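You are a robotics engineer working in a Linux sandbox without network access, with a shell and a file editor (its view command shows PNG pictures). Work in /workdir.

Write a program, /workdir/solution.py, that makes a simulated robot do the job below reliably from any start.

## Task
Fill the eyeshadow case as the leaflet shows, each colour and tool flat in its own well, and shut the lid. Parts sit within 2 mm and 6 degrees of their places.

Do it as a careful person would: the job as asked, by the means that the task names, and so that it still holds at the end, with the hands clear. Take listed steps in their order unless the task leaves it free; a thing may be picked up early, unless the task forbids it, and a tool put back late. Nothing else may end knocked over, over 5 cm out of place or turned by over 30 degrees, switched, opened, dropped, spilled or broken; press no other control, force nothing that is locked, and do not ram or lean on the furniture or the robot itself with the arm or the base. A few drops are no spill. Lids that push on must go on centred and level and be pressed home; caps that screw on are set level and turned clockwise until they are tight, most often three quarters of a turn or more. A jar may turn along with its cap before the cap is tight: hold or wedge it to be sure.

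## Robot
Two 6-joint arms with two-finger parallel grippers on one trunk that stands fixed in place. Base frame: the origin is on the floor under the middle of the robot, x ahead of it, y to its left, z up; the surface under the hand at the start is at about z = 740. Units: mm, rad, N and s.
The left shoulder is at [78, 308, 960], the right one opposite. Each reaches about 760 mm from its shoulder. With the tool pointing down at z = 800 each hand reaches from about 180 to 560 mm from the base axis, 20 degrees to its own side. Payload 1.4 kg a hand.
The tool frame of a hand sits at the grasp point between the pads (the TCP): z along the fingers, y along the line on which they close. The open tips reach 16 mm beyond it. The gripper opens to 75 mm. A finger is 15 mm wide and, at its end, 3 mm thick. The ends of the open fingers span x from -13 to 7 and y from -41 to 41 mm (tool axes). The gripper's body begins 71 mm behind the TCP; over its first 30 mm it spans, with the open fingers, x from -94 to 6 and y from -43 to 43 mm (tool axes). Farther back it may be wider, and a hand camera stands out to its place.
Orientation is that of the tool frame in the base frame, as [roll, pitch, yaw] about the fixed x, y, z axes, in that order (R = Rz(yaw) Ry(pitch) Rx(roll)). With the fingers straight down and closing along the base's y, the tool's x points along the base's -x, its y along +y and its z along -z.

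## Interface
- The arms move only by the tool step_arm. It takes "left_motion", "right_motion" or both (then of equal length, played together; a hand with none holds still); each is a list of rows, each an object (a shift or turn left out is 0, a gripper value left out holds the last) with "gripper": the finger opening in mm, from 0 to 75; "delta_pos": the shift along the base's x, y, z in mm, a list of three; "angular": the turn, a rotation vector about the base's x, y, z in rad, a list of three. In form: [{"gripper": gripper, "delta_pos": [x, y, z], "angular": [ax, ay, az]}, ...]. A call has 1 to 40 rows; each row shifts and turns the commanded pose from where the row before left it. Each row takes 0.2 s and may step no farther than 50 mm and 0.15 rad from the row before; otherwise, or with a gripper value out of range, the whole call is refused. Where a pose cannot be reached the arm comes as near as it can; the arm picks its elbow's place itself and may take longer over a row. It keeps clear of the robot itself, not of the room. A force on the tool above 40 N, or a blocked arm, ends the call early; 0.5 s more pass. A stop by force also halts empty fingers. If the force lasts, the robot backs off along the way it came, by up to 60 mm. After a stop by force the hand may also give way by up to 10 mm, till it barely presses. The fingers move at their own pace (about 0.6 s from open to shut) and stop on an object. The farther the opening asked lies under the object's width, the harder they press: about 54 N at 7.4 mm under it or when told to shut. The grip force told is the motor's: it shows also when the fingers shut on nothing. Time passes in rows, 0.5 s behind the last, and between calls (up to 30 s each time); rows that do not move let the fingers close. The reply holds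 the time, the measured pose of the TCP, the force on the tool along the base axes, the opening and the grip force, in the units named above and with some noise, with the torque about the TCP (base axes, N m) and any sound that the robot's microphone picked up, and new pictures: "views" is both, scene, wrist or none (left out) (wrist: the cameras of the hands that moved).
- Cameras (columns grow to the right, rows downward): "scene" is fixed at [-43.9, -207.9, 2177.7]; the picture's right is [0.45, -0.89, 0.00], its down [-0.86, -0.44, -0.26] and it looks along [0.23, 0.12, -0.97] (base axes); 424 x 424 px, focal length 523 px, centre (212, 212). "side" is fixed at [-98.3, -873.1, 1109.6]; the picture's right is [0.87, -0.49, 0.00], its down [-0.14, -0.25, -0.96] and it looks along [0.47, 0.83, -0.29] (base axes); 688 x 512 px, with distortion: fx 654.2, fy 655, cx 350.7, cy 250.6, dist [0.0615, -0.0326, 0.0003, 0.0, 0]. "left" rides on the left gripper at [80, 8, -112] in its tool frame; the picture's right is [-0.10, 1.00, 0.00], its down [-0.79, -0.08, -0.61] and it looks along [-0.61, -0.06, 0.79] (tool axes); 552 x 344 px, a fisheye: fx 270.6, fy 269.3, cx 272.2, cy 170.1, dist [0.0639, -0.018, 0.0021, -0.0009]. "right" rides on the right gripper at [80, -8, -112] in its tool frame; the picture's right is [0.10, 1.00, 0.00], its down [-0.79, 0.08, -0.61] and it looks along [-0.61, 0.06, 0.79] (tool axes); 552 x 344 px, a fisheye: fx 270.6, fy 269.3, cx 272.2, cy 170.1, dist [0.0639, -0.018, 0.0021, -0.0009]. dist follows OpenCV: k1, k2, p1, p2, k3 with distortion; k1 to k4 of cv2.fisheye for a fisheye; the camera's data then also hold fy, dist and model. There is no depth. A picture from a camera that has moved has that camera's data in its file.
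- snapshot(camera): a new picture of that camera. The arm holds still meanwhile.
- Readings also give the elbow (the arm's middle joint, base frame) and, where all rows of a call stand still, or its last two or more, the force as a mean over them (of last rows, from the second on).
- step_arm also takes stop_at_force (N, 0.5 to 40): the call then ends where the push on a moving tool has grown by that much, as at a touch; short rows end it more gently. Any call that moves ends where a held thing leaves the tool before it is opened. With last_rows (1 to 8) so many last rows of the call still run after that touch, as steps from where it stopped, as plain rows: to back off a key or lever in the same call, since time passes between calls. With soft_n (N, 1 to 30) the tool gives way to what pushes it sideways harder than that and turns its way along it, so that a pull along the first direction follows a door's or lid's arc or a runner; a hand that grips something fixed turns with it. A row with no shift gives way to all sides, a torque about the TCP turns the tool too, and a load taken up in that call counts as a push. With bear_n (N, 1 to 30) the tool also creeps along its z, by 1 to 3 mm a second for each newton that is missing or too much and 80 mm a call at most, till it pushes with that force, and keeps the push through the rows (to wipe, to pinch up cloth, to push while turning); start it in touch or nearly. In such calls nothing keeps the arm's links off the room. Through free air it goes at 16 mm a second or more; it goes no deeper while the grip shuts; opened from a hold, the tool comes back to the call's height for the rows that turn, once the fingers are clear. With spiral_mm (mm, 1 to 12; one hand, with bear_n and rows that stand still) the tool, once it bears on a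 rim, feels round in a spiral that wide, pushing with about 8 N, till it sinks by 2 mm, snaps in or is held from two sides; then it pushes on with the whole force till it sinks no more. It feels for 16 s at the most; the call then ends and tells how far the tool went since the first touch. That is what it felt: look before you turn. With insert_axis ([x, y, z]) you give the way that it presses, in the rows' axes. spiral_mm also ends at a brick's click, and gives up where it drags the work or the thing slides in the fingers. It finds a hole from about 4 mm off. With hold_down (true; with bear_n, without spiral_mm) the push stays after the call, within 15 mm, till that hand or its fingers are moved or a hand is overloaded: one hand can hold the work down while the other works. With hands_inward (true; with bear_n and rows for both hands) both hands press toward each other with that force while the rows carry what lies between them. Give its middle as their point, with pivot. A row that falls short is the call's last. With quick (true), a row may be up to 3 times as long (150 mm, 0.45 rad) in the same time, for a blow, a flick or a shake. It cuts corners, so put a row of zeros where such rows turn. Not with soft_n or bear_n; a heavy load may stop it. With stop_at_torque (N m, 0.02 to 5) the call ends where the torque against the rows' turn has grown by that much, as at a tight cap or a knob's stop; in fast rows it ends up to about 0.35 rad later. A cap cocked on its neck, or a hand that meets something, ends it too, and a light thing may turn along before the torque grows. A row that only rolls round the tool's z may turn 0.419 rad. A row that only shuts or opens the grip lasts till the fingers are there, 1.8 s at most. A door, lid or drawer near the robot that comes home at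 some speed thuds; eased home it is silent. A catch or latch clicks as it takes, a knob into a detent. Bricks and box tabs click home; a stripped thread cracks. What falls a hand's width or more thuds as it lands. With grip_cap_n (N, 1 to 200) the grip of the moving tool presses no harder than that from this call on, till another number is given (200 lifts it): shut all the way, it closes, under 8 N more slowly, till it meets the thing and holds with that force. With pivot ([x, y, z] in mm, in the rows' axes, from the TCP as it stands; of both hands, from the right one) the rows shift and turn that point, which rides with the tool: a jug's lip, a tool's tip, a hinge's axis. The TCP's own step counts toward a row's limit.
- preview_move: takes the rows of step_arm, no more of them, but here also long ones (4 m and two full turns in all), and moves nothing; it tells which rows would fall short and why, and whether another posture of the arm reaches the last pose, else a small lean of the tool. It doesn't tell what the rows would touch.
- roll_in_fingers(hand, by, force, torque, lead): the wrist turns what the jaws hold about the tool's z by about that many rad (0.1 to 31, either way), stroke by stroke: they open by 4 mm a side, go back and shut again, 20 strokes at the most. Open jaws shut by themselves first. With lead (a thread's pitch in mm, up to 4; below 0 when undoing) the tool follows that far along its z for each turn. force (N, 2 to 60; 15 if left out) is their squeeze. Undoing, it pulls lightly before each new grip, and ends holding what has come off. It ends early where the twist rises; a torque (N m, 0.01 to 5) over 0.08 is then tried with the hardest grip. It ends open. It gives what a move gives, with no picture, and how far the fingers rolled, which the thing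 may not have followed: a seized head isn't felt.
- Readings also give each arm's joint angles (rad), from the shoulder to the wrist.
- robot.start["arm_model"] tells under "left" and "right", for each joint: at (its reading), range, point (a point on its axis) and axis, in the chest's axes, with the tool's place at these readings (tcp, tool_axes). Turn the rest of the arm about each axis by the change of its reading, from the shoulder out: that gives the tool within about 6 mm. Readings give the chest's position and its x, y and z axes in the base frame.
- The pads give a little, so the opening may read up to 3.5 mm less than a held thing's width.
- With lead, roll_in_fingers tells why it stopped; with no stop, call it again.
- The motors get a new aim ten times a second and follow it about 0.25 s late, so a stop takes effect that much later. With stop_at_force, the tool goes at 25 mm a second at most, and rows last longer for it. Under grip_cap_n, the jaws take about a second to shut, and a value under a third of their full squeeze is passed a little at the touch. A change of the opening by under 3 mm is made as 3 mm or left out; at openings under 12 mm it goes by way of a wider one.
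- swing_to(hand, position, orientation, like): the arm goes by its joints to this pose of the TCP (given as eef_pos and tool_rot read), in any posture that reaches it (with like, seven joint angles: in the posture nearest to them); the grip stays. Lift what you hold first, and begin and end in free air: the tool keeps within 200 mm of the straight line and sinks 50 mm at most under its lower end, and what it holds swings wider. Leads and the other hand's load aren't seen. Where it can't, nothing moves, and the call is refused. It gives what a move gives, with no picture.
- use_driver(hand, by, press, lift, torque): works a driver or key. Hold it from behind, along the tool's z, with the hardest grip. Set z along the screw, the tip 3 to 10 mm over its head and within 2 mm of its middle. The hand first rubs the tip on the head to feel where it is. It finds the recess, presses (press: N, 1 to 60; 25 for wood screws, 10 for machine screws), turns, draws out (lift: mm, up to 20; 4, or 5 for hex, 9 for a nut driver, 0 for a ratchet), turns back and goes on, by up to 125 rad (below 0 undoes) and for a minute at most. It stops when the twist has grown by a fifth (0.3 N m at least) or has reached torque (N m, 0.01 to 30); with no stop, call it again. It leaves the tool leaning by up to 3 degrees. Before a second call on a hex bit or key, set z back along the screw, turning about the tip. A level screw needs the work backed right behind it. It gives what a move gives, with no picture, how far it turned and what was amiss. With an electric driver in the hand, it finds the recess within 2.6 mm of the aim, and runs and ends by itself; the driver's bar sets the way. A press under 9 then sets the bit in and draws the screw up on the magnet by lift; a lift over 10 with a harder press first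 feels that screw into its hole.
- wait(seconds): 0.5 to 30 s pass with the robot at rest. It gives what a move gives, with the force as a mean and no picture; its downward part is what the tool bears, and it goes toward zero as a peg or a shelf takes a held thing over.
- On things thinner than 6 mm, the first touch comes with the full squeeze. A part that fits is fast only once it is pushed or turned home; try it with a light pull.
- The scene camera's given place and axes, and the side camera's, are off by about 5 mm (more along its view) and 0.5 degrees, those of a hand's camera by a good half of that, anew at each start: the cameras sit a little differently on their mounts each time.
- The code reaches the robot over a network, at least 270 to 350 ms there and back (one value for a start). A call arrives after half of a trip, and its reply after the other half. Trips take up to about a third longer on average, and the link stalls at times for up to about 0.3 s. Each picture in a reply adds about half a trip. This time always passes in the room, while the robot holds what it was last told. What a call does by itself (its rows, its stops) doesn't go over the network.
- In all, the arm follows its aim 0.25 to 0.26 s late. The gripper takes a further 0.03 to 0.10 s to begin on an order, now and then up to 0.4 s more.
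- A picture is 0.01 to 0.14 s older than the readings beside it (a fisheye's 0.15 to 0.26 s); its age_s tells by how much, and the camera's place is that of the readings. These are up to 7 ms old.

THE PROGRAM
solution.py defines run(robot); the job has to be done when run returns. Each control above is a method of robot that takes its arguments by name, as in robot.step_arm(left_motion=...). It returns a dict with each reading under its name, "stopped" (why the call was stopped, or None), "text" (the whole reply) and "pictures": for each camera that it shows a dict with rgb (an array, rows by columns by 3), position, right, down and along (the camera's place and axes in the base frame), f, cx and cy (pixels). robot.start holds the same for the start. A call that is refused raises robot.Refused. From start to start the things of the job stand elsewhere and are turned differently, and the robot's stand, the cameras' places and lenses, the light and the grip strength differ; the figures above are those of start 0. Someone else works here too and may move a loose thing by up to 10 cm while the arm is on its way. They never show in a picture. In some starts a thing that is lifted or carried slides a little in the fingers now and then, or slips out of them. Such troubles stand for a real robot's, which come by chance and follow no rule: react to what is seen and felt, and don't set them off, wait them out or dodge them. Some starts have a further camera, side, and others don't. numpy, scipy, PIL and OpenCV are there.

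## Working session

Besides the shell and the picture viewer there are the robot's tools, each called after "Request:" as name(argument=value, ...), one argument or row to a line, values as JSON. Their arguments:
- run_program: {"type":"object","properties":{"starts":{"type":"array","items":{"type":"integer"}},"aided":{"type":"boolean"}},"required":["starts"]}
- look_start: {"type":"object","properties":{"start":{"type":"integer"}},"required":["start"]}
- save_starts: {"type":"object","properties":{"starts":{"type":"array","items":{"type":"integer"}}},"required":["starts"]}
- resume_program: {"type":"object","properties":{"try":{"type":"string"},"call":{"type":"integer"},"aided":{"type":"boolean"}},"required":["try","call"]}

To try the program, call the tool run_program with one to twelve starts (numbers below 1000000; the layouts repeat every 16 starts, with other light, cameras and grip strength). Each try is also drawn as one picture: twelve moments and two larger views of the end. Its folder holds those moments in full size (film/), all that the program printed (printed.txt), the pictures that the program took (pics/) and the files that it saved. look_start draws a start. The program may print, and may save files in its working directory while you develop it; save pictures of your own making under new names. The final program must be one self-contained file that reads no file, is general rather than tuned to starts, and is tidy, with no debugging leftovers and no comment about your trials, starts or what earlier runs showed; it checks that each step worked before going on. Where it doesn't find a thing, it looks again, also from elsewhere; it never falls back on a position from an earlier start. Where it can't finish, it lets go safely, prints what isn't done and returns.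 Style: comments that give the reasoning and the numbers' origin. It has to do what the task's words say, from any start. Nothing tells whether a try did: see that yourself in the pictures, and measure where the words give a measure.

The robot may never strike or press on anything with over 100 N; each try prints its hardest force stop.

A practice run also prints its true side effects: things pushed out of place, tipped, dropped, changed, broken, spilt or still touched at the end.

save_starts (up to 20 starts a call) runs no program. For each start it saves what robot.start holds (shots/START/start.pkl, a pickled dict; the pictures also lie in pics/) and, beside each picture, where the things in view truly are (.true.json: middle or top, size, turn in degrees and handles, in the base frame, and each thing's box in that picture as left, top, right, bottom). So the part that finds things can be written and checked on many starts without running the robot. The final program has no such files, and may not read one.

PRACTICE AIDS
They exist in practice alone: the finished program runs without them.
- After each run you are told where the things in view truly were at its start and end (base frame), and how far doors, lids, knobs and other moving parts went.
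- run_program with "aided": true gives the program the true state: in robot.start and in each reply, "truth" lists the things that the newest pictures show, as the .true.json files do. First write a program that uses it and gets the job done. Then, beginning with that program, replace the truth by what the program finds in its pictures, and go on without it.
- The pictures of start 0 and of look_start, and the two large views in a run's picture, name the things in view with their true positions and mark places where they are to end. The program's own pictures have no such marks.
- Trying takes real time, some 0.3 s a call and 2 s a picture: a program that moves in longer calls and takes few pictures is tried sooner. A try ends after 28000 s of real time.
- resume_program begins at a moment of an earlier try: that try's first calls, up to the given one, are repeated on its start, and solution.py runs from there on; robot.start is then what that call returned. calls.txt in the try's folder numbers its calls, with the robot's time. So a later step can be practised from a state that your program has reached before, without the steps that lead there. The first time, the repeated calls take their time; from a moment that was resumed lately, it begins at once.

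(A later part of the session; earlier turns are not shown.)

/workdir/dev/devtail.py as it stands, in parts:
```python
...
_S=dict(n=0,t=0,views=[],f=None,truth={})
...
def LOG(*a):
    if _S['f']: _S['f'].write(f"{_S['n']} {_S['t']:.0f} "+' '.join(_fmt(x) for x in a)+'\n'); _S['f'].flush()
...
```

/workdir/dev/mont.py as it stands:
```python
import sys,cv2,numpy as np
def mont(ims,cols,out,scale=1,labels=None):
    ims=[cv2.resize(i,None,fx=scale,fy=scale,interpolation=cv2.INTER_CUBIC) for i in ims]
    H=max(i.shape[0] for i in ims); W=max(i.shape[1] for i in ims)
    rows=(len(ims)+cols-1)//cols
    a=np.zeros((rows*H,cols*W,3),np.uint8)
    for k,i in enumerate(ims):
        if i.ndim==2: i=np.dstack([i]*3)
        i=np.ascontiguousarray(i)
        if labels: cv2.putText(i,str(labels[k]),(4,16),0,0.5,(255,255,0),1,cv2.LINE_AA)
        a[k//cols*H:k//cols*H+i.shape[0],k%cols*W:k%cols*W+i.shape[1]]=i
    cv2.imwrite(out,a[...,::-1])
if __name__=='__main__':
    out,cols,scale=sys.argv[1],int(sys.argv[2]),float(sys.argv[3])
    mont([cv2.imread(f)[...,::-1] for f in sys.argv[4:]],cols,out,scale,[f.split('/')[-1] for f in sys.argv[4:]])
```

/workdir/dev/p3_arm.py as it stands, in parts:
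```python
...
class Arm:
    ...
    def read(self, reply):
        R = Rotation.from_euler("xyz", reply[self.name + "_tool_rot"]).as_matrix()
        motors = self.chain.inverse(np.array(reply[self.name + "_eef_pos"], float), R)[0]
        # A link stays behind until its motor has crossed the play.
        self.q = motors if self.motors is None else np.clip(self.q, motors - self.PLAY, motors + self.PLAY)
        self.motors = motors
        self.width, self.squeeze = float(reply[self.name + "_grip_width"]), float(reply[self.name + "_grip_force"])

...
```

```bash
cd /workdir && cat dev/p8_job.py dev/devtail.py dev/build.py dev/lib.py
```

```text
# ---------------------------------------------------------------- seeing where things are

class Finder(Mover):
    """The arms as carriers of their cameras, and a memory of what these have seen."""

    def __init__(self, robot):
        super().__init__(robot)
        self.seen = []  # for each loose thing its possible poses, best first
        self.done = {}  # the things seen to sit in their wells

    def set_up(self):
        for arm in self.arms:
            self.park(arm)
        for _ in range(3):
            p, yaw, leaflet, score = find_station(self.robot.snapshot(camera="scene")["pictures"]["scene"])
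            if score > 0.45:
                break
        else:
            raise Stuck("the case is not in the scene camera's picture")
        LOG('station', p, yaw, leaflet, score) #DEV
        for arm in self.arms:
            arm.origin, arm.yaw = p, yaw
        self.room = Room(leaflet, [arm.base() for arm in self.arms])
        for arm in self.arms:
            self.calibrate(arm)

    def calibrate(self, arm):
        """Learn the arm's and the camera's errors: from the fingers over the light board, then from the case."""
        def from_above(x, y, z, yaw, opening, pitch=0):
            p = np.array([x, y * arm.side, z], float)
            poses = [(p, tool_axes(arm.bearing(p) + yaw * arm.side, rad(a))) for a in range(pitch, 50, 4)]
            self.travel(arm, *min(poses, key=lambda pose: arm.effort(*pose)), opening)
            return self.look(arm)

        fingers = [from_above(-30, 250, 110, 0.3, 75)]
        self.grip(arm, 30)
        fingers.append(self.look(arm))
        arm.find_fingers(fingers[0])
        cases = []
        for stop in ((0, 70, 130, 0, 45), (-10, 60, 75, 0.8, 45), (0, 40, 70, -0.5, 45), (-10, 110, 65, 1.3, 45),
                     (10, 100, 100, -1.0, 45), (30, 10, 60, 0.2, 45, 24), (20, 130, 50, 0.4, 45)):
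            cases.append(from_above(*stop))
            arm.find_case(cases[-1], 40 if len(cases) == 1 else 16)
            arm.calibrate(cases, fingers, (14, 8, 5))
        misfit = arm.calibrate(cases, fingers, (3, 3))
        LOG('calibrated', arm.name, misfit, arm.errors) #DEV
        if misfit > 1.0:
            raise Stuck(f"the {arm.name} camera does not agree with its arm")
        arm.learnt = arm.errors.copy()
        for view in fingers[:1] + cases[::2]:
            arm.place(view)
            view.board = board_colour(view) if board_colour(view) is not None else view.board
            self.note(view)
        for x, y in ((200, 250), (-70, 280), (-90, 90)):
            self.note(self.look_at(arm, np.array([x, y * arm.side, BOARD_Z]), 270))

    def note(self, view, near=None, radius=0.0):
        """Enter the things in a picture, or those round a place; better sights replace earlier ones of the same spot."""
        found = [fits for fits in find_pans(view, near, radius) + find_tools(view)
                 if all(np.linalg.norm(fits[0].p - fit.p) > 5 for fit in self.done.values())]
        for fits in found:
            # The leaflet's drawings and the robot's own parts can look like pans.
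            fits[0].doubt += 3 * (self.room.fixed(fits[0].p) < -3)
            same = [old for old in self.seen if np.linalg.norm(old[0].p - fits[0].p) < 14]
            if all(fits[0].doubt < old[0].doubt + 1.5 * (near is not None) for old in same):
                self.seen = [old for old in self.seen if all(old is not s for s in same)] + [fits]
        self.forget()
        LOG('note', [(f[0].name, *f[0].p.round().astype(int).tolist(), round(np.degrees(f[0].tilt)), str(round(f[0].doubt, 1))) for f in found if f[0].doubt < 5]) #DEV
        return found

    def forget(self, place=None):
        """Drop what was seen at a place, and renew the list of what the hands must keep off."""
        if place is not None:
            self.seen = [fits for fits in self.seen if np.linalg.norm((fits[0].p - place)[:2]) > 14]
        best = {fit.name: fit for fit in sorted((fits[0] for fits in self.seen), key=lambda f: -f.doubt)} | self.done
        self.room.loose = [f[0] for f in self.seen if f[0].doubt < (5 if f[0] is best[f[0].name] else 3)] + [*self.done.values()]

    def nearer_arm(self, p):
        return min(self.arms, key=lambda arm: np.linalg.norm((p - arm.base())[:2]) - 60 * (arm is self.busy))

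    def inspect(self, fits):
        """Look at a thing from near, and from a second side if one picture leaves its pose open. None if it is gone."""
        arm, sights = self.nearer_arm(fits[0].p), []
        arm.errors = arm.learnt.copy()
        for _ in range(3):
            place, rivals = fits[0].p, [f for f in fits if f.cost < fits[0].cost + 12]
            self.forget(place)
            self.room.loose.append(fits[0])
            view = self.look_at(arm, place, facing=[f.R[:, 2] for f in rivals[:2]], unlike=[s.view.p for s in sights or fits[0].sights],
                                opening=max(arm.opening, 45))
            new = [f for f in self.note(view, place, 110) if np.linalg.norm(f[0].p - place) < 16]
            if not new:
                return None
            new = min(new, key=lambda f: f[0].doubt + (f[0].name != fits[0].name))
            sights = [s for s in sights if new[0].shape is fits[0].shape] + new[0].sights[-1:]
            if len(sights) == 1:
                if new[0].flat and fits[0].flat and new[0].name == fits[0].name != "metal" and new[0].floor == fits[0].floor:
                    return new[0]
                fits = new
                continue
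            joint = [rest(f.shape, sights, f.p, f.R) for f in new + ([] if new[0].shape.tool else fits)]
            fits = sorted((named(f) for f in joint if f), key=lambda f: f.cost) or new
            if fits[0].support > 0.7 and fits[0].name != "well":
                self.forget(place)
                self.seen.append(fits[:1])
                self.forget()
                return fits[0]
            fits, sights = new, sights[-1:]
        return fits[0]

    def search(self, last):
        """Pictures of all the table within reach, beginning where a thing was last known to be; then from other sides."""
        places = [np.array([x, y, BOARD_Z]) for x in (-150, -20, 110, 240) for y in np.arange(-420, 421, 140.0)]
        places = [p for p in places if self.room.fixed(p + 12 * UP) > -30 and min(np.linalg.norm(p - a.base()) for a in self.arms) < 760]
        places = [last] * 2 + sorted(places, key=lambda p: np.linalg.norm(p - last))
        eyes = []
        for place in places * 2:
            arm = self.nearer_arm(place)
            arm.errors = arm.learnt.copy()
            try:
                view = self.look_at(arm, place, 215, unlike=[eye for at, eye in eyes if at is place], opening=max(arm.opening, 45))
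            except Stuck:
                continue
            eyes.append((place, view.p))
            yield view

    def find(self, name, last):
        """A thing's pose from near; or that of a pan of its shape which shows only its metal back."""
        views, limit = self.search(last), 4.0
        for _ in range(80):
            spots = [fits for fits in self.seen if fits[0].shape is SHAPE[name] and fits[0].name in (name, "metal")]
            spots = sorted(spots, key=lambda fits: fits[0].doubt + 1.5 * (fits[0].name != name))
            if spots and spots[0][0].doubt + 1.5 * (spots[0][0].name != name) < limit:
                last = spots[0][0].p
                try:
                    fit = self.inspect(spots[0])
                except Stuck:
                    self.forget(last)
                    continue
                if fit and fit.shape is SHAPE[name] and fit.name in (name, "metal") and fit.doubt < 5:
                    return fit
                if fit and fit.name in (name, "metal"):
                    self.forget(fit.p)
                if fit is None and spots[0][0].doubt < 3:
                    views = self.search(last)
                continue
            view = next(views, None)
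            if view is None:
                break
            self.note(view)
            limit = min(limit + 0.25, 7)
        raise Stuck(f"the {name} is not to be seen")

    def sits(self, view, name):
        """Whether a picture shows a thing in its well. There it has 1 mm of play; on the rim it would be tilted."""
        shape, seat = SHAPE[name], WELL[name]
        fit = follow(view, shape, seat, turn([0, 0, -np.pi / 2]), (5, 3, 2.5), np.array([3, 3, 1.5, 10, 10, 4]), size_doubt(name))
        if fit is None or fit.sights[0].shown < 0.6:
            LOG('sits?', name, 'no outline', fit and fit.sights[0].shown) #DEV
            return False
        off = fit.p - seat
        LOG('sits?', name, off, np.degrees(fit.R[:, 2]), np.degrees(fit.R[0, 0]), named(fit).name, fit.doubt, fit.grow, fit.support) #DEV
        if named(fit).name != name or np.linalg.norm(off[:2]) > 2.0 or abs(off[2]) > 1.6 or fit.tilt > 0.07:
            return False
        self.forget(seat)
        self.done[name] = fit
        self.forget()
        return True


def size_doubt(name):
    """How far off a face's outline may be, in mm: the palest powders merge with the bright rim round them."""
    return 0.3 if name in ("white", "pearl", "metal") else 0.06


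# ---------------------------------------------------------------- the job

SQUEEZE = 6.0  # mm under a thing's width: some 35 N


class Job(Finder):
    def __init__(self, robot):
        super().__init__(robot)
        self.held = None

    def plan(self, fit):
        """The best grip, and whether it leads to the well or first to a spot on the board."""
        spots = resting_places(self.room, self.arms, WELL.get(fit.name, fit.p), fit)
        best = (np.inf, None, False)
        for arm in self.arms:
            after = {}
            for grip in sorted(grips(self.room, arm, fit), key=lambda g: g.cost):
                cost = grip.cost + 0.7 * (arm is not self.busy)
                if cost > best[0]:
                    break
                if grip.kind not in after:
                    ways = entries(self.room, grip, fit.name) if fit.flat and fit.name in WELL else []
                    after[grip.kind] = (ways[0][0] if ways else np.inf, True)
                    if after[grip.kind][0] > 3.5 and cost + 3.5 < best[0]:
                        aside = lay_downs(self.room, grip, spots, landings(fit))
                        after[grip.kind] = min(after[grip.kind], (aside[0][0] + 3.5 if aside else np.inf, False))
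                if cost + after[grip.kind][0] < best[0]:
                    best = (cost + after[grip.kind][0], grip, after[grip.kind][1])
        LOG('plan', fit.name, best[0], best[1] and (best[1].arm.name, best[1].kind, best[1].cost), best[2]) #DEV
        return best[1], best[2]

    def take(self, grip, fit):
        """Close the fingers on a thing and lift it. False if it has moved away, or is not held."""
        arm, shape, (at, axes) = grip.arm, grip.shape, grip.found
        arm.errors = arm.learnt.copy()
        back = unit(UP - grip.R[:, 2]) * max(22, shape.hull(at, axes)[:, 2].max() - (grip.p + TIP * grip.R[:, 2])[2] + 14)
        self.travel(arm, grip.p + back, grip.R, grip.width + shape.slack)
        view = self.look(arm)
        if shape.tool or unit(view.p - at) @ axes[:, 2] > 0.35:
            # This picture counts most: it shares the arm's small errors with the grip itself.
            spread = np.array([5, 5, 1.0, 1.5, 1.5, 5]) if fit.flat else np.array([4, 4, 1.5, 3, 3, 3])
            now = follow(view, shape, at, axes, (10, 6, 3.5, 2.5), spread, size_doubt(fit.name))
            if now is None or name_clash(now, fit.name):
                LOG('gone', now and now.name) #DEV
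                self.forget(fit.p)
                self.note(view, fit.p, 130)
                return False
            turned = turn_of(now.R @ axes.T)
            LOG('take', at, now.p - at, np.degrees(turned), now.support, now.grow) #DEV
            at, axes = now.p, turn(turned * UP * (not shape.round) if fit.flat else turned) @ axes
        p, R = grip.tool(at, axes)
        for _ in range(4):
            miss = self.settle(arm, p, R)
            if np.linalg.norm(miss[:2]) < 2.0 and abs(miss[2]) < (0.7 if shape.tool else 1.1):
                break
        self.grip(arm, grip.width - SQUEEZE)
        LOG('closed', arm.width, arm.squeeze, arm.pose()[0] - p) #DEV
        self.forget(fit.p)
        self.held = grip
        if self.holding():
            grip.hold(at, axes, *arm.pose())
            self.feel(self.look(arm), fit.name, 0.5)
            self.glide(arm, p + back, R)
        if not self.holding():
            self.let_go(shape.slack, back)
        return self.held is not None

    def holding(self):
        """The pads give, so that the opening reads up to 3.5 mm under the width; empty, they shut by SQUEEZE."""
        return bool(self.held) and -4.2 < self.held.arm.width - self.held.width < 2.5 and self.held.arm.squeeze > 4

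    def let_go(self, slack, away):
        arm = self.held.arm
        p, R = arm.pose()
        self.grip(arm, self.held.width + slack)
        self.held = None
        self.glide(arm, p + away, R)

    def feel(self, view, name, spread):
        """Measure how the thing sits in the fingers. The pads centre it and square it to themselves."""
        grip, shape = self.held, self.held.shape
        normal = unit(grip.axes[:, 2] * [1, 0, 1])
        long = unit(np.cross(np.cross(normal, grip.axes[:, 0]), normal))
        if not shape.round:
            long = np.array([0, np.sign(long[1]), 0]) if abs(long[1]) > 0.7 else unit(long * [1, 0, 1])
        p, R = grip.arm.pose()
        at, axes = p + R @ (grip.at * [1, 0, 1]), R @ np.c_[long, np.cross(normal, long), normal]
        grip.hold(at, axes, p, R)
        if not shape.tool and unit(view.p - at) @ axes[:, 2] < 0.35:
            return False
        fit = follow(view, shape, at, axes, (10, 6, 3.5, 2.5), np.array([3, 3, spread, 5, 5, 2]), size_doubt(name))
        if fit is None:
            LOG('not felt') #DEV
            return False
        grip.hold(fit.p, fit.R, p, R)
        LOG('held', grip.at, grip.axes[:, 2], 'moved', fit.p - at, np.degrees(turn_of(fit.R @ axes.T)), 'grow', fit.grow, fit.support) #DEV
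        return True

    def sunk(self, seat, tag): #DEV
        at, axes = self.held.thing() #DEV
        u = turn([0, 0, self.held.arm.bearing(seat)]) #DEV
        LOG(' ', tag, 'rt', (at - seat + WELL_Z * UP) @ u, 'xy', (at - seat)[:2], 'tilt', np.degrees(axes[:2, 2]).round(1), 'yaw', np.degrees(axes[0, 0]), 'tips', (self.held.arm.pose()[0] + finger_points(self.held.width) @ self.held.arm.pose()[1].T)[:, 2].min()) #DEV

    def peck(self, seat, axes, tries):
        """Lower the level thing onto its well till it goes in. It has 0.9 mm of play, about the arm's scatter."""
        grip, arm = self.held, self.held.arm
        rim = seat - WELL_Z * UP
        p, R = grip.tool(rim, axes)
        # It is in when it has sunk by over half of what the well and the fingertips allow.
        enough = -0.55 * min(-WELL_Z, (p + finger_points(grip.width) @ R.T)[:, 2].min())
        shift = np.zeros(3)
        for _ in range(tries):
            miss = self.settle(arm, p + shift, R, beyond=4.0)
            self.sunk(seat, 'peck') #DEV
            off = grip.thing()[0] - rim
            if off[2] > enough and self.holding():
                # On the rim: slide it toward the middle. The soft arm needs a long lead for that.
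                slide = -unit(off * [1, 1, 0])
                goal = arm.nearest(p + 5 * slide - 5 * UP, R)
                self.send(arm, np.linspace(arm.aim, goal + arm.lead(goal - arm.q), 6)[1:], still=1, learn=0)
                self.sunk(seat, 'slide') #DEV
                shift -= 0.35 * off * [1, 1, 0]
                off = grip.thing()[0] - rim
            if not self.holding():
                return False
            if off[2] < enough:
                return True
        return False

    def insert(self, name):
        """Carry the held thing to its well and leave it there. False if it is lost or does not go in."""
        grip, arm, seat = self.held, self.held.arm, WELL[name]
        for attempt in range(4):
            ways = entries(self.room, grip, name)
            if not ways:
                return False
            if attempt == 0:
                self.travel(arm, *grip.tool(seat + 22 * UP, ways[0][1]))
            if self.holding():
                self.settle(arm, *grip.tool(seat + 10 * UP, ways[0][1]))
            if not self.holding():
                return False
            view = self.look(arm)
            arm.trim(view)
            LOG('trim', arm.pose()[0] - arm.pose(errors=arm.learnt)[0]) #DEV
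            self.feel(view, name, 1.0)
            ways = entries(self.room, grip, name)
            if ways and self.peck(seat, ways[0][1], 3):
                self.let_go(8, 24 * UP)
                return True
            if not self.holding():
                return False
        return False

    def put_down(self, fit):
        """Set the held thing on a free spot of the board, face up if the hand can turn that far."""
        grip, arm = self.held, self.held.arm
        self.glide(arm, arm.pose()[0] + UP * max(0, 32 - arm.pose()[0][2]), arm.pose()[1])
        spots = resting_places(self.room, self.arms, WELL.get(fit.name, fit.p), fit)
        fit.flat = False
        ways = lay_downs(self.room, grip, spots, landings(fit))
        if not ways:
            raise Stuck(f"there is no room to set the {fit.name} down")
        _, at, axes = ways[0]
        p, R = grip.tool(at, axes)
        LOG('put down', at, axes[:, 2], ways[0][0]) #DEV
        self.travel(arm, p + 24 * UP, R)
        for _ in range(2):
            if not self.holding() or abs(self.settle(arm, p, R)[2]) < 1.5:
                break
        self.let_go(12, 34 * unit(UP - arm.pose()[1][:, 2]))

    def fill(self, name):
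        last = np.array([60, 240 if SHAPE[name].round else -260, BOARD_Z])
        for _ in range(10):
            fit = self.find(name, last)
            last = fit.p
            LOG('found', fit.name, fit.p, fit.R[:, 2], fit.floor, fit.flat, fit.doubt) #DEV
            if fit.name == name and np.linalg.norm(fit.p - WELL[name]) < 5:
                arm = self.busy
                arm.trim(fit.sights[-1].view)
                if self.sits(fit.sights[-1].view, name):
                    return
            grip, direct = self.plan(fit)
            if grip is None:
                raise Stuck(f"no hand can take the {name}")
            if not self.take(grip, fit):
                continue
            if direct and self.insert(name):
                view = self.look(grip.arm)
                grip.arm.trim(view)
                if self.sits(view, name):
                    return
                self.note(view, WELL[name], 40)
            elif self.holding():
                self.put_down(fit)
            else:
                LOG('LOST', grip.arm.pose()[0], grip.arm.width) #DEV
                self.let_go(grip.shape.slack, 20 * UP)
            last = grip.arm.pose()[0] * [1, 1, 0]
        raise Stuck(f"the {name} does not go into its well")

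    def do(self):
        self.set_up()
        for name in WELL:
            try:
                self.fill(name)
                LOG('DONE', name) #DEV
            except Stuck as why:
                print(why)
                LOG('FAILED', name, why) #DEV
        if self.busy:
            self.park(self.busy)


def name_clash(fit, name):
    """Whether a face is plainly of another colour than was thought."""
    return not fit.shape.tool and named(fit).name != name and fit.doubt < 3


def run(robot):
    Job(robot).do()

# ---- development recorder
import pickle as _pk, traceback as _tb, time as _tm
np.set_printoptions(suppress=True,precision=2,linewidth=250)
_S=dict(n=0,t=0,views=[],f=None,truth={})
def _fmt(a):
    if isinstance(a,(float,np.floating)): return f'{a:.2f}'
    if isinstance(a,(list,tuple)): return '('+' '.join(_fmt(x) for x in a)+')'
    return str(a)
def LOG(*a):
    if _S['f']: _S['f'].write(f"{_S['n']} {_S['t']:.0f} "+' '.join(_fmt(x) for x in a)+'\n'); _S['f'].flush()
class _Rec:
    def __init__(s,r): s._r=r; s.start=r.start; s.Refused=r.Refused
    def __getattr__(s,k):
        f=getattr(s._r,k)
        def g(**kw):
            r=f(**kw); _S['n']+=1; _S['t']=r.get('time_s',_S['t'])
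            for h in HANDS:
                if h+'_contact_force' in r: _S[h+'F']=np.round(r[h+'_contact_force'])
            for t in r.get('truth') or []: _S['truth'][t['name']]=t
            odd=[l for l in r['text'].split('\n') if l.strip() and not l.startswith(('left_','right_','chest','time_s','left joints allow','right joints allow','stops so far','truth'))]
            if odd and k!='snapshot': LOG('TEXT',[l[:260] for l in odd])
            return r
        return g
_view=Arm.view
def _v(self,pic):
    v=_view(self,pic); v.call=_S['n']; v.hand=self.name; _S['views'].append(dict(call=_S['n'],hand=self.name,q=v.q,width=v.width,errors=self.errors.copy(),learnt=self.learnt.copy(),board=v.board,meta={k:x for k,x in pic.items() if k!='rgb'})); return v
Arm.view=_v
_init=Mover.__init__
def _i(self,robot): _init(self,robot); _S['job']=self
Mover.__init__=_i
_run=run
def run(robot):
    _S['f']=open('log.txt','w'); t=_tm.process_time()
    try: (globals().get('experiment') or _run)(_Rec(robot))
    except Exception: LOG(_tb.format_exc()); print(_tb.format_exc()[-500:])
    LOG('END cpu',_tm.process_time()-t)
    j=_S['job']; st={k:v for k,v in robot.start.items() if k!='pictures'}
    _pk.dump(dict(start=st,views=_S['views'],origin=j.arms[0].origin,yaw=j.arms[0].yaw,leaflet=j.room.leaflet if j.room else None,learnt={a.name:a.learnt for a in j.arms},truth=_S['truth']),open('rec.pkl','wb'))
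def which(robot):
    "layout number, dev only"
    import sys; sys.path.insert(0,'/workdir')
    best=(1e9,-1)
    for s in range(16):
        st=_pk.load(open(f'/workdir/shots/{s}/start.pkl','rb'))
        best=min(best,(np.abs(np.array(st['left_eef_pos'])-robot.start['left_eef_pos']).sum()+np.abs(np.array(st['right_eef_pos'])-robot.start['right_eef_pos']).sum(),s))
    return best[1]
def station_only(j,hands,survey=False):
    for arm in j.arms: j.park(arm)
    p,yaw,leaflet,score=find_station(j.robot.snapshot(camera="scene")["pictures"]["scene"])
    for arm in j.arms: arm.origin,arm.yaw=p,yaw
    j.room=Room(leaflet,[arm.base() for arm in j.arms])
    for k in hands: j.calibrate(j.arms[k])
import glob,sys,re,os
os.chdir(os.path.dirname(os.path.abspath(__file__)))
src=''.join(open(f).read() for f in sorted(glob.glob('p[0-9]_*.py')))
if 'final' in sys.argv: src=''.join(l for l in src.splitlines(True) if '#DEV' not in l)
else: src+=open('devtail.py').read()+''.join(open(f).read() for f in sys.argv[1:])
compile(src,'s','exec'); open('../solution.py','w').write(src); print(len(src.splitlines()),'lines')
import glob,os,pickle,sys,time
HERE=os.path.dirname(os.path.abspath(__file__))
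SRC=''.join(open(f).read() for f in sorted(glob.glob(HERE+'/p[0-9]_*.py')))
SRC+=open(HERE+'/devtail.py').read()
open('/tmp/sol.py','w').write(SRC)
exec(compile(SRC,'/tmp/sol.py','exec'))
from mont import mont
np.set_printoptions(suppress=True,precision=2,linewidth=220)
def gam(rgb,s=1,g=.65): return cv2.resize((255*(np.clip(rgb,0,255)/255)**g).astype('u1'),None,fx=s,fy=s,interpolation=cv2.INTER_CUBIC)
def dots(im,uv,s=1,c=(0,255,0),r=1):
    for q in np.reshape(uv,(-1,2)):
        if np.abs(q).max()<5000: cv2.circle(im,tuple(np.round((q+.5)*s-.5).astype(int).tolist()),r,c,-1)
    return im
def loadviews():
    O=pickle.load(open(HERE+'/views.pkl','rb')); out={}
    for k,(o,e,V) in O.items():
        out[k]=[]
        for d in V:
            v=View.__new__(View); v.__dict__.update(d); v.rgb=v.rgb.astype('f4'); v.grey=v.rgb.mean(2); out[k].append(v)
    return out
def ortho(V,z,x0,x1,y0,y1,res):
    X,Y=np.meshgrid(np.arange(x1,x0,-res),np.arange(y1,y0,-res),indexing='ij'); P=np.stack([X,Y,X*0+z],-1); im=np.zeros(P.shape,'f4'); best=np.full(X.shape,1e9)
    for v in V:
        uv=v.pixel(P); d=np.linalg.norm(P-v.p,axis=-1)**2/(v.p[2]-z); ok=v.shows(uv,8)&(d<best)&(np.linalg.norm(uv-v.c,axis=-1)<290); im[ok]=v.sample(v.rgb,uv)[ok]; best[ok]=d[ok]
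    return im
def grid(im,x1,y1,res,step=50,c=(255,0,0)):
    for x in range(int(x1//step*step),int(x1-im.shape[0]*res),-step):
        cv2.putText(im,str(x),(2,int((x1-x)/res)-2),0,.4,c)
        for y in range(int(y1//step*step),int(y1-im.shape[1]*res),-step): cv2.drawMarker(im,(int(round((y1-y)/res)),int(round((x1-x)/res))),c,0,7)
    for y in range(int(y1//step*step),int(y1-im.shape[1]*res),-step): cv2.putText(im,str(y),(int((y1-y)/res),12),0,.4,c)
    return im
def loadrun(d):
    """views of a run by call, with arms"""
    from PIL import Image
    d='/workdir/runs/'+d; r=pickle.load(open(d+'/rec.pkl','rb'))
    arms={h:Arm(h,r['start']) for h in HANDS}
    fs=sorted([f for f in os.listdir(d+'/pics') if f.endswith(('left.png','right.png')) and not f.startswith('000')],key=lambda f:int(f.split('_')[0]))
    assert len(fs)==len(r['views']),(len(fs),len(r['views']))
    for a in arms.values(): a.origin,a.yaw=r['origin'],r['yaw']; a.learnt=r['learnt'][a.name]; a.errors=a.learnt.copy()
    idx={v['call']:(v,f) for v,f in zip(r['views'],fs)}
    def get(call,learnt=True):
        v,f=idx[call]; a=arms[v['hand']]; a.errors=a.learnt.copy() if learnt else v['errors'].copy()
        a.q=v['q']; a.width=v['width']; a.board=v['board']
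        w=View(dict(v['meta'],rgb=np.array(Image.open(d+'/pics/'+f).convert('RGB')))); w.q,w.width,w.board,w.call=v['q'],v['width'],v['board'],call
        a.place(w); return a,w
    return r,get,list(idx)
def well_dots():
    out=[]
    for n,w in WELL.items():
        if SHAPE[n].round: out+=[w*[1,1,0]+14.43*heading(a) for a in np.arange(24)*np.pi/12]
        else: out+=[w*[1,1,0]+[x,y,0] for x in (-14.85,14.85) for y in np.linspace(-25.5,25.5,9)]+[w*[1,1,0]+[x,y,0] for y in (-25.5,25.5) for x in np.linspace(-14.85,14.85,7)]
    return np.array(out)
```

```bash
cd /workdir && python3 - <<'E'
import re
s=open('dev/devtail.py').read()
s=s.replace("""            r=f(**kw); _S['n']+=1;""","""            if _S['t']>globals().get('CAP',1500): raise KeyboardInterrupt('CAP')
            r=f(**kw); _S['n']+=1;""")
s=s.replace("    except Exception: LOG(_tb","    except KeyboardInterrupt: LOG('CAP'); print('cap')\n    except Exception: LOG(_tb")
open('dev/devtail.py','w').write(s)
E
for s in 0 6 12; do echo == $s; grep -E "DONE|FAILED" runs/010_start$s/log.txt; ls runs/010_start$s/pics | wc -l; python3 -c "
import pickle
r=pickle.load(open('runs/010_start$s/rec.pkl','rb')); print(len(r['views']))"; grep -c "not still" runs/010_start$s/log.txt; done; ls runs/010_start12/pics | head -20; du -sh runs/*|tail -8; df -h . | tail -1
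```

```text
== 0
261 666 FAILED applicator the applicator does not go into its well
281 716 DONE brush
414 1047 FAILED pencil the pencil does not go into its well
549 1377 FAILED pearl the pearl does not go into its well
811 2090 FAILED champagne the champagne does not go into its well
939 2424 DONE rose
972 2510 DONE bronze
1055 2723 DONE white
1101 2842 DONE yellow
1181 3064 DONE orange
1314 3381 FAILED red the red does not go into its well
1501 3861 FAILED pink the pink does not go into its well
1682 4306 FAILED purple the purple does not go into its well
1873 4771 FAILED green the green does not go into its well
2051 5224 FAILED teal the teal does not go into its well
2233 5675 FAILED blue the blue does not go into its well
2433 6239 FAILED grey the grey does not go into its well
2585 6556 FAILED brown the brown does not go into its well
2779 7019 FAILED black the black does not go into its well
1540
762
3
== 6
349 866 FAILED applicator the applicator does not go into its well
413 1033 DONE brush
584 1429 FAILED pencil the pencil does not go into its well
819 2009 FAILED pearl the pearl does not go into its well
1025 2637 DONE champagne
1311 3402 FAILED rose no hand can take the rose
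1528 3938 FAILED bronze the bronze does not go into its well
1689 4355 FAILED white the white does not go into its well
1938 4955 FAILED yellow the yellow does not go into its well
2120 5413 FAILED orange the orange does not go into its well
2342 5969 FAILED red the red does not go into its well
2554 6519 FAILED pink the pink does not go into its well
2686 6854 FAILED purple the purple does not go into its well
2817 7184 FAILED green the green does not go into its well
3003 7629 FAILED teal the teal does not go into its well
3312 8387 FAILED blue the blue does not go into its well
3530 8971 FAILED grey the grey does not go into its well
3709 9412 FAILED brown the brown does not go into its well
3849 9757 FAILED black the black does not go into its well
2182
1076
10
== 12
91 240 DONE applicator
110 287 DONE brush
273 654 FAILED pencil the pencil does not go into its well
353 852 DONE pearl
526 1306 DONE champagne
659 1667 FAILED rose the rose does not go into its well
699 1766 DONE bronze
818 2060 DONE white
835 2100 DONE yellow
1023 2579 FAILED orange the orange does not go into its well
1237 3121 FAILED red the red does not go into its well
1497 3790 FAILED pink the pink does not go into its well
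1710 4357 FAILED purple the purple does not go into its well
1984 5032 FAILED green the green does not go into its well
2137 5469 FAILED teal the teal is not to be seen
2425 6200 FAILED blue the blue does not go into its well
2577 6619 FAILED grey the grey does not go into its well
2797 7205 FAILED brown the brown does not go into its well
3099 7951 FAILED black the black does not go into its well
1638
808
6
000_left.json
000_left.png
000_right.json
000_right.png
000_scene.json
000_scene.png
000_side.json
000_side.png
004_scene.json
004_scene.png
006_left.json
006_left.png
009_left.json
009_left.png
012_left.json
012_left.png
014_left.json
014_left.png
017_left.json
017_left.png
4.8M	runs/009_start4
12M	runs/009_start5
4.5M	runs/009_start6
4.7M	runs/009_start7
9.3M	runs/009_start9
177M	runs/010_start0
202M	runs/010_start12
275M	runs/010_start6
/dev/vda        252G  2.7G   79G   4% /
```

```bash
cd /workdir && sed -n '/1766 DONE bronze/,/2579 FAILED orange/p' runs/010_start12/log.txt | grep -v -E "settle|note" | cut -c1-200 | head -150
```

```text
699 1766 DONE bronze
702 1776 found white [  8.52 248.79   1.37] [0. 0. 1.] -7.60 True 2.23
702 1776 plan white 0.08 (left (0 0) 0.07) True
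704 1781 take [  8.52 248.79   1.37] [ 1.99  1.29 -1.41] [ 0.5  -0.02 -0.04] 1.00 -0.33
706 1786 closed 25.60 32.90 [ 0.21  0.96 -0.18]
707 1787 held [-0.29 -0.12 10.32] [-0.04 -0.01 -1.  ] moved [ 1.04 -0.48  0.01] [ 1.5   2.04 -0.01] grow 0.02 1.00
711 1796 trim [0.13 0.65 0.4 ]
711 1796 held [-0.08 -0.07 10.13] [ 0.    0.02 -1.  ] moved [-0.22  0.01  0.18] [-1.6  -1.98  0.04] grow 0.01 0.85
712 1799   peck rt [ 2.84  0.15 -0.26] xy [ 2.33 -1.63] tilt [-0.3  0.4] yaw 7.00 tips 2.66
713 1801   slide rt [2.3  0.38 0.36] xy [ 2.04 -1.12] tilt [-1.2  1. ] yaw 7.01 tips 3.25
714 1804   peck rt [ 0.3   0.87 -1.79] xy [0.78 0.5 ] tilt [-0.4  0.2] yaw 7.23 tips 1.06
717 1810 sits? white [-0.51  0.06  1.09] [-5.67 -3.9  56.88] 0.20 white 2.17 0.14 0.92
721 1820 found white [ 11.35 107.43   6.83] [-0.11 -0.06  0.99] -3.80 False 2.22
721 1820 sits? white [-1.64  1.26  2.06] [-5.81 -3.69 56.88] 0.23 white 2.41 0.22 0.92
721 1820 plan white 4.24 (left (0 0) 0.26) False
723 1826 take [ 11.35 107.43   6.83] [-0.21 -0.87 -0.25] [-3.22  0.52 -0.32] 0.79 0.01
725 1831 closed 25.70 33.00 [ 1.01 -1.28  0.54]
726 1832 held [ 5.99 -0.14 10.24] [ 0.02 -0.06 -1.  ] moved [-1.39 -0.71 -0.01] [ 3.47 -0.16  0.34] grow -0.01 0.97
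728 1837 put down [ 23.   189.     2.24] [-0.05 -0.04  1.  ] 0.48
742 1885 found white [ 24.4  191.14   1.37] [0. 0. 1.] -7.60 True 1.57
742 1885 plan white 0.14 (left (0 0) 0.07) True
744 1891 take [ 24.4  191.14   1.37] [-1.38  0.48 -1.31] [-0.58  0.35  0.02] 1.00 -0.30
747 1899 closed 25.70 32.00 [-0.43 -0.74 -0.19]
748 1900 held [-0.32 -0.04 10.42] [-0.02 -0.05 -1.  ] moved [ 1.1  -0.6  -0.12] [ 2.95  0.06 -0.  ] grow -0.09 1.00
752 1908 trim [-0.32 -0.18  0.26]
752 1908 held [-0.38 -0.18 10.35] [ 0.   -0.03 -1.  ] moved [ 0.   -0.19  0.09] [ 1.29 -1.87  0.07] grow -0.00 0.96
753 1912   peck rt [-2.05 -0.19 -0.92] xy [-1.74  1.11] tilt [ 0.2 -0.2] yaw 57.18 tips 1.91
754 1914   slide rt [ 0.93 -0.06 -3.31] xy [ 0.7  -0.62] tilt [ 0.8 -0.6] yaw 57.18 tips -0.45
757 1919 sits? white [-0.2   0.26  0.52] [ 3.73  2.58 57.12] 0.08 white 2.81 0.09 0.85
761 1928 found white [ 13.49 106.26   4.84] [0.   0.01 1.  ] -3.80 True 3.07
761 1928 sits? white [-2.43  0.02  1.74] [ 1.14  1.2  57.27] 0.01 white 2.76 0.24 0.90
761 1928 plan white 1.78 (left (0 0) 1.69) True
763 1934 take [ 13.49 106.26   4.84] [-1.52  0.22  0.04] [-0.11  0.29 -0.  ] 0.96 0.02
766 1942 closed 25.40 32.50 [-0.08 -0.52 -0.53]
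767 1943 held [ 0.85 -0.02 11.1 ] [ 0.    0.03 -1.  ] moved [ 0.13 -0.04 -0.05] [-1.48  0.06  0.  ] grow -0.05 1.00
771 1951 trim [2.1  1.08 0.41]
771 1951 held [ 0.62  0.07 11.38] [ 0.01  0.01 -1.  ] moved [ 0.23  0.1  -0.28] [-0.75 -0.25 -0.01] grow -0.07 1.00
772 1954   peck rt [ 0.85 -0.45 -0.46] xy [ 0.39 -0.88] tilt [-0.1 -0. ] yaw -8.36 tips 3.68
773 1956   slide rt [0.79 0.73 0.63] xy [1.07 0.08] tilt [-0.6  0.6] yaw -8.10 tips 4.97
774 1960   peck rt [ 0.29  1.45 -1.47] xy [1.13 0.96] tilt [-0.2 -0.1] yaw -8.44 tips 2.65
775 1962   slide rt [ 0.78  0.69 -1.48] xy [1.04 0.06] tilt [-0.2 -0. ] yaw -8.45 tips 2.66
776 1965   peck rt [-0.22 -0.31 -0.6 ] xy [-0.36 -0.1 ] tilt [0.2 0.1] yaw -8.35 tips 3.53
777 1967   slide rt [ 1.25  2.18 -1.47] xy [2.34 0.93] tilt [ 0.5 -0.1] yaw -8.30 tips 2.57
779 1971 trim [ 0.6  -0.49  0.43]
779 1971 held [ 0.39  0.04 11.75] [ 0.01  0.02 -1.  ] moved [ 0.22  0.07 -0.37] [-1.3  -0.13 -0.  ] grow -0.08 1.00
780 1974   peck rt [-0.1  -0.74 -2.12] xy [-0.53 -0.52] tilt [0.1 0.2] yaw -8.30 tips 2.28
783 1979 sits? white [ 1.2  -0.26  1.08] [ 5.6  -5.81 56.72] -0.19 white 3.63 0.19 0.79
787 1988 found white [ 12.23 106.57   7.08] [ 0.13 -0.06  0.99] -3.80 False 2.26
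787 1988 sits? white [-1.06 -0.18  2.16] [ 6.02 -2.58 56.92] -0.14 white 2.90 0.29 0.88
787 1988 plan white 4.15 (left (0 0) 0.07) False
789 1993 take [ 12.23 106.57   7.08] [-0.95  0.25 -0.03] [-1.67  0.68  0.26] 0.81 0.01
792 2001 closed 25.60 36.60 [ 0.16 -1.35  1.48]
793 2002 held [-3.54 -0.29 11.32] [ 0.04 -0.11 -0.99] moved [-0.04 -0.29 -0.05] [ 5.21 -4.12 -0.86] grow -0.10 0.92
795 2006 put down [ 23.   189.     3.17] [-0.13 -0.06  0.99] 0.58
804 2027 found white [ 24.69 190.1    1.36] [-0. -0.  1.] -7.60 True 1.57
804 2027 plan white 0.19 (left (0 0) 0.07) True
806 2033 take [ 24.69 190.1    1.36] [-0.82  0.48 -1.42] [-0.58  0.76  0.03] 1.00 -0.33
808 2039 closed 25.40 32.30 [ 0.91 -0.7   1.12]
809 2040 held [ 1.44 -0.02 11.8 ] [-0.01 -0.   -1.  ] moved [ 0.65 -0.35 -0.18] [ 0.39  0.45 -0.  ] grow -0.16 1.00
813 2049 trim [ 0.71 -0.47  0.51]
813 2049 held [ 1.41 -0.18 11.83] [ 0.01  0.03 -1.  ] moved [ 0.05 -0.18 -0.02] [-1.3  -1.24  0.  ] grow -0.02 1.00
814 2052   peck rt [ 1.25  0.92 -1.93] xy [ 1.55 -0.04] tilt [-0.3  0.3] yaw 41.78 tips 2.60
815 2054   slide rt [ 0.97 -0.32 -3.14] xy [ 0.57 -0.85] tilt [-0.8  0.3] yaw 41.69 tips 1.37
818 2060 sits? white [ 0.19 -0.66 -0.39] [-2.05 -0.42 57.26] 0.01 white 2.85 -0.05 0.88
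818 2060 DONE white
820 2065 found yellow [135.23 278.02   1.38] [ 0. -0.  1.] -7.60 True 1.10
820 2065 plan yellow 0.14 (left (0 0) 0.07) True
822 2070 take [135.23 278.02   1.38] [ 3.63  1.62 -4.12] [ 0.48  1.84 -0.38] 1.00 -0.02
826 2081 closed 25.60 37.90 [ 0.29 -0.14  1.59]
827 2082 held [-0.51 -0.14 12.1 ] [-0.   -0.01 -1.  ] moved [ 1.76 -0.47 -0.02] [ 0.68 -0.01 -0.  ] grow -0.00 1.00
831 2091 trim [ 0.1  -0.09  0.03]
831 2091 held [-0.46 -0.26 12.08] [ 0.02 -0.01 -1.  ] moved [-0.03 -0.26  0.03] [ 0.79 -1.32  0.03] grow -0.00 1.00
832 2094   peck rt [ 0.25 -0.26 -3.68] xy [ 0.01 -0.36] tilt [-0.5  0. ] yaw -55.60 tips 1.12
835 2100 sits? yellow [ 1.04  0.3  -1.33] [ 0.83  1.18 57.28] 0.01 yellow 2.10 -0.00 0.98
835 2100 DONE yellow
837 2104 found orange [ 61.47 247.29   1.38] [ 0. -0.  1.] -7.60 True 2.11
837 2104 plan orange 0.14 (left (0 0) 0.07) True
839 2109 take [ 61.47 247.29   1.38] [ 0.57 -0.97 -3.89] [0.56 1.47 0.11] 1.00 -0.01
844 2122 closed 25.40 37.20 [ 1.15 -0.62  2.18]
845 2123 held [ 1.42 -0.27 12.63] [-0.02 -0.01 -1.  ] moved [ 0.77 -0.51  0.04] [ 0.98  0.7  -0.01] grow 0.00 1.00
849 2132 trim [-0.13  0.09 -0.2 ]
849 2132 held [ 2.01 -0.2  11.88] [ 0.01 -0.01 -1.  ] moved [-0.62 -0.18  0.74] [ 0.62 -1.55  0.03] grow 0.01 0.93
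850 2135   peck rt [ 0.38 -0.68 -4.8 ] xy [-0.23 -0.74] tilt [-0.3  0.1] yaw 43.34 tips -0.16
853 2141 sits? orange [ 1.38  0.41 -1.7 ] [ 1.54 -0.21 57.27] -0.02 orange 2.94 -0.01 1.00
857 2150 found orange [13.79 21.94  5.79] [0. 0. 1.] -3.80 True 3.37
857 2150 sits? orange [ 2.39 -0.14 -2.35] [ 1.46 -0.18 57.28] -0.03 orange 3.17 -0.01 0.94
857 2150 plan orange 1.99 (right (0 0) 0.72) True
860 2162 take [13.79 21.94  5.79] [ 0.11  0.4  -2.38] [ 0.97  0.78 -0.07] 1.00 -0.01
865 2176 closed 25.60 32.20 [-0.34  0.81  3.65]
866 2176 held [ 0.36  0.23 14.02] [ 0.03  0.02 -1.  ] moved [0.48 0.43 0.17] [-0.58 -1.92 -0.01] grow 0.00 0.97
870 2186 trim [ 0.2  -2.13 -0.65]
870 2186 held [ 0.8   0.12 13.18] [ 0.02  0.01 -1.  ] moved [-0.28  0.33  0.85] [ 0.05  0.78 -0.01] grow 0.01 1.00
871 2189   peck rt [-1.34  1.19 -2.31] xy [-1.79  0.16] tilt [0.1 0.6] yaw 57.30 tips 3.77
874 2194 sits? orange [-1.78  0.46 -0.73] [13.99 -8.88 54.85] -1.21 orange 3.75 0.01 0.92
878 2205 found orange [ 6.41 23.77 12.81] [ 0.26 -0.16  0.95] 0.00 False 3.09
878 2205 plan orange 5.03 (right (0 0) 0.81) False
880 2214 take [ 6.41 23.77 12.81] [ 0.78  0.52 -5.64] [0.07 0.37 0.08] 1.00 -0.00
885 2228 closed 20.50 0.00 [ 2.83  3.57 12.28]
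893 2249 found orange [ 7.15 23.48 12.43] [ 0.24 -0.15  0.96] 0.00 False 3.80
893 2249 plan orange 5.03 (right (0 15) 0.69) False
895 2256 take [ 7.15 23.48 12.43] [ 2.24 -0.44 -5.4 ] [ 0.98  1.42 -0.1 ] 0.96 -0.01
900 2271 closed 25.70 32.70 [-3.47  3.03  7.84]
901 2272 held [-5.81  0.56 15.1 ] [-0.23  0.09 -0.97] moved [ 1.13 -0.37  0.1 ] [-4.95  1.78  1.7 ] grow 0.00 0.97
903 2276 put down [  23.   -189.      6.52] [0.43 0.14 0.89] 0.80
912 2299 found orange [  19.09 -185.63    1.37] [0. 0. 1.] -7.60 True 2.61
912 2299 plan orange 0.39 (right (0 0) 0.07) True
914 2304 take [  19.09 -185.63    1.37] [ 1.35  0.28 -2.91] [-0.64  0.58  0.  ] 1.00 -0.01
919 2318 closed 25.60 32.50 [-3.1   7.18 -0.72]
920 2319 held [-2.3   0.13  9.76] [ 0.02 -0.   -1.  ] moved [ 1.18  0.3  -0.  ] [ 0.23 -0.98 -0.  ] grow -0.00 1.00
924 2328 trim [-0.78 -0.71 -0.81]
924 2328 held [-2.32  0.12  9.8 ] [ 0.05 -0.01 -1.  ] moved [ 0.04  0.12 -0.05] [ 0.14 -1.41  0.03] grow -0.00 1.00
925 2332   peck rt [-2.43  3.62 -2.51] xy [-4.1   1.49] tilt [-0.1  0.9] yaw -38.30 tips -0.12
928 2337 sits? orange [-2.62  0.87  0.78] [18.32 -4.77 54.08] -1.00 orange 2.62 0.01 1.00
932 2348 found orange [ 6.52 24.23 12.59] [ 0.29 -0.09  0.95] 0.00 False 2.78
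932 2348 plan orange 5.29 (right (0 15) 0.94) False
934 2354 take [ 6.52 24.23 12.59] [ 1.49 -2.34 -4.85] [0.14 0.76 0.04] 0.90 -0.01
939 2368 closed 25.40 32.40 [-2.43  5.01  9.61]
940 2369 held [-8.02  0.46 18.44] [-0.25  0.11 -0.96] moved [ 2.25 -1.6   0.32] [-5.17  3.68  2.02] grow 0.01 0.97
942 2373 put down [  23.   -189.      6.87] [0.2  0.45 0.87] 0.84
951 2398 found orange [  19.33 -189.09    1.38] [-0.  0.  1.] -7.60 True 2.31
951 2398 plan orange 0.39 (right (0 0) 0.07) True
953 2404 take [  19.33 -189.09    1.38] [ 0.62  0.29 -2.57] [ 0.06  0.44 -0.02] 1.00 -0.01
958 2417 closed 25.70 33.20 [-0.73  8.37  0.04]
959 2418 held [-0.41 -0.41 10.47] [ 0.03 -0.14 -0.99] moved [ 1.94 -0.14  0.09] [ 8.04 -0.59  0.03] grow -0.00 1.00
963 2428 trim [-0.17 -1.08 -0.77]
963 2428 held [-0.44 -0.26 10.38] [ 0.02 -0.11 -0.99] moved [ 0.22 -0.11  0.12] [ 3.    5.31 -0.19] grow 0.00 1.00
964 2434   peck rt [-2.75  2.69 -1.42] xy [-3.81  0.54] tilt [0.1 0.9] yaw -39.44 tips -0.08
967 2439 sits? orange [-1.6   0.58  0.17] [17.06 -4.5  54.51] -0.65 orange 3.00 0.01 1.00
971 2449 found orange [ 6.98 24.17 12.44] [ 0.27 -0.09  0.96] 0.00 False 2.92
971 2449 plan orange 5.11 (right (0 15) 0.76) False
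973 2455 take [ 6.98 24.17 12.44] [ 1.95 -2.89 -5.92] [-1.28  0.23  0.4 ] 0.98 -0.01
978 2470 closed 25.40 32.70 [-3.42  5.86  9.73]
979 2471 held [-8.64  0.44 18.72] [-0.25  0.02 -0.97] moved [ 1.93 -1.26  0.22] [-1.55  0.25  0.47] grow 0.01 0.93
981 2475 put down [  23.   -189.      6.82] [0.28 0.4  0.87] 0.85
989 2498 found orange [  17.37 -191.05    1.36] [-0.  0.  1.] -7.60 True 2.60
989 2498 plan orange 0.82 (right (0 7) 0.33) True
991 2503 take [  17.37 -191.05    1.36] [ 0.79  0.14 -1.69] [-0.2   0.66 -0.  ] 1.00 -0.00
996 2516 closed 25.60 37.20 [-12.4    6.29  -2.14]
997 2518 held [-9.22  0.01  9.94] [-0.09 -0.04 -1.  ] moved [0.77 0.11 0.1 ] [ 2.33 -0.47  0.01] grow 0.00 1.00
999 2522 put down [  23.   -189.      3.71] [ 0.18 -0.02  0.98] 0.05
1007 2541 found orange [  16.33 -179.41    1.37] [-0. -0.  1.] -7.60 True 2.63
1007 2541 plan orange 0.87 (right (0 7) 0.33) True
1009 2546 take [  16.33 -179.41    1.37] [ 1.54  0.08 -2.65] [0.12 0.38 0.02] 1.00 -0.01
1014 2560 closed 25.40 32.50 [-1.19  8.63  1.03]
1015 2561 held [ 3.68  0.09 11.88] [-0.12 -0.   -0.99] moved [ 0.16  0.12 -0.07] [ 0.25 -0.61  0.  ] grow -0.00 1.00
1019 2570 trim [-0.21 -1.45 -0.39]
1019 2570 held [ 3.74  0.03 11.92] [-0.11  0.01 -0.99] moved [-0.06  0.01 -0.05] [-0.35 -0.7   0.02] grow -0.00 0.94
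1020 2574   peck rt [-3.24  5.83 -2.84] xy [-6.06  2.78] tilt [0.5 0.5] yaw -52.54 tips 1.81
1023 2579 sits? orange [-2.23  1.45  0.08] [19.64 -2.63 53.76] -0.68 orange 2.93 0.01 1.00
1023 2579 FAILED orange the orange does not go into its well
```

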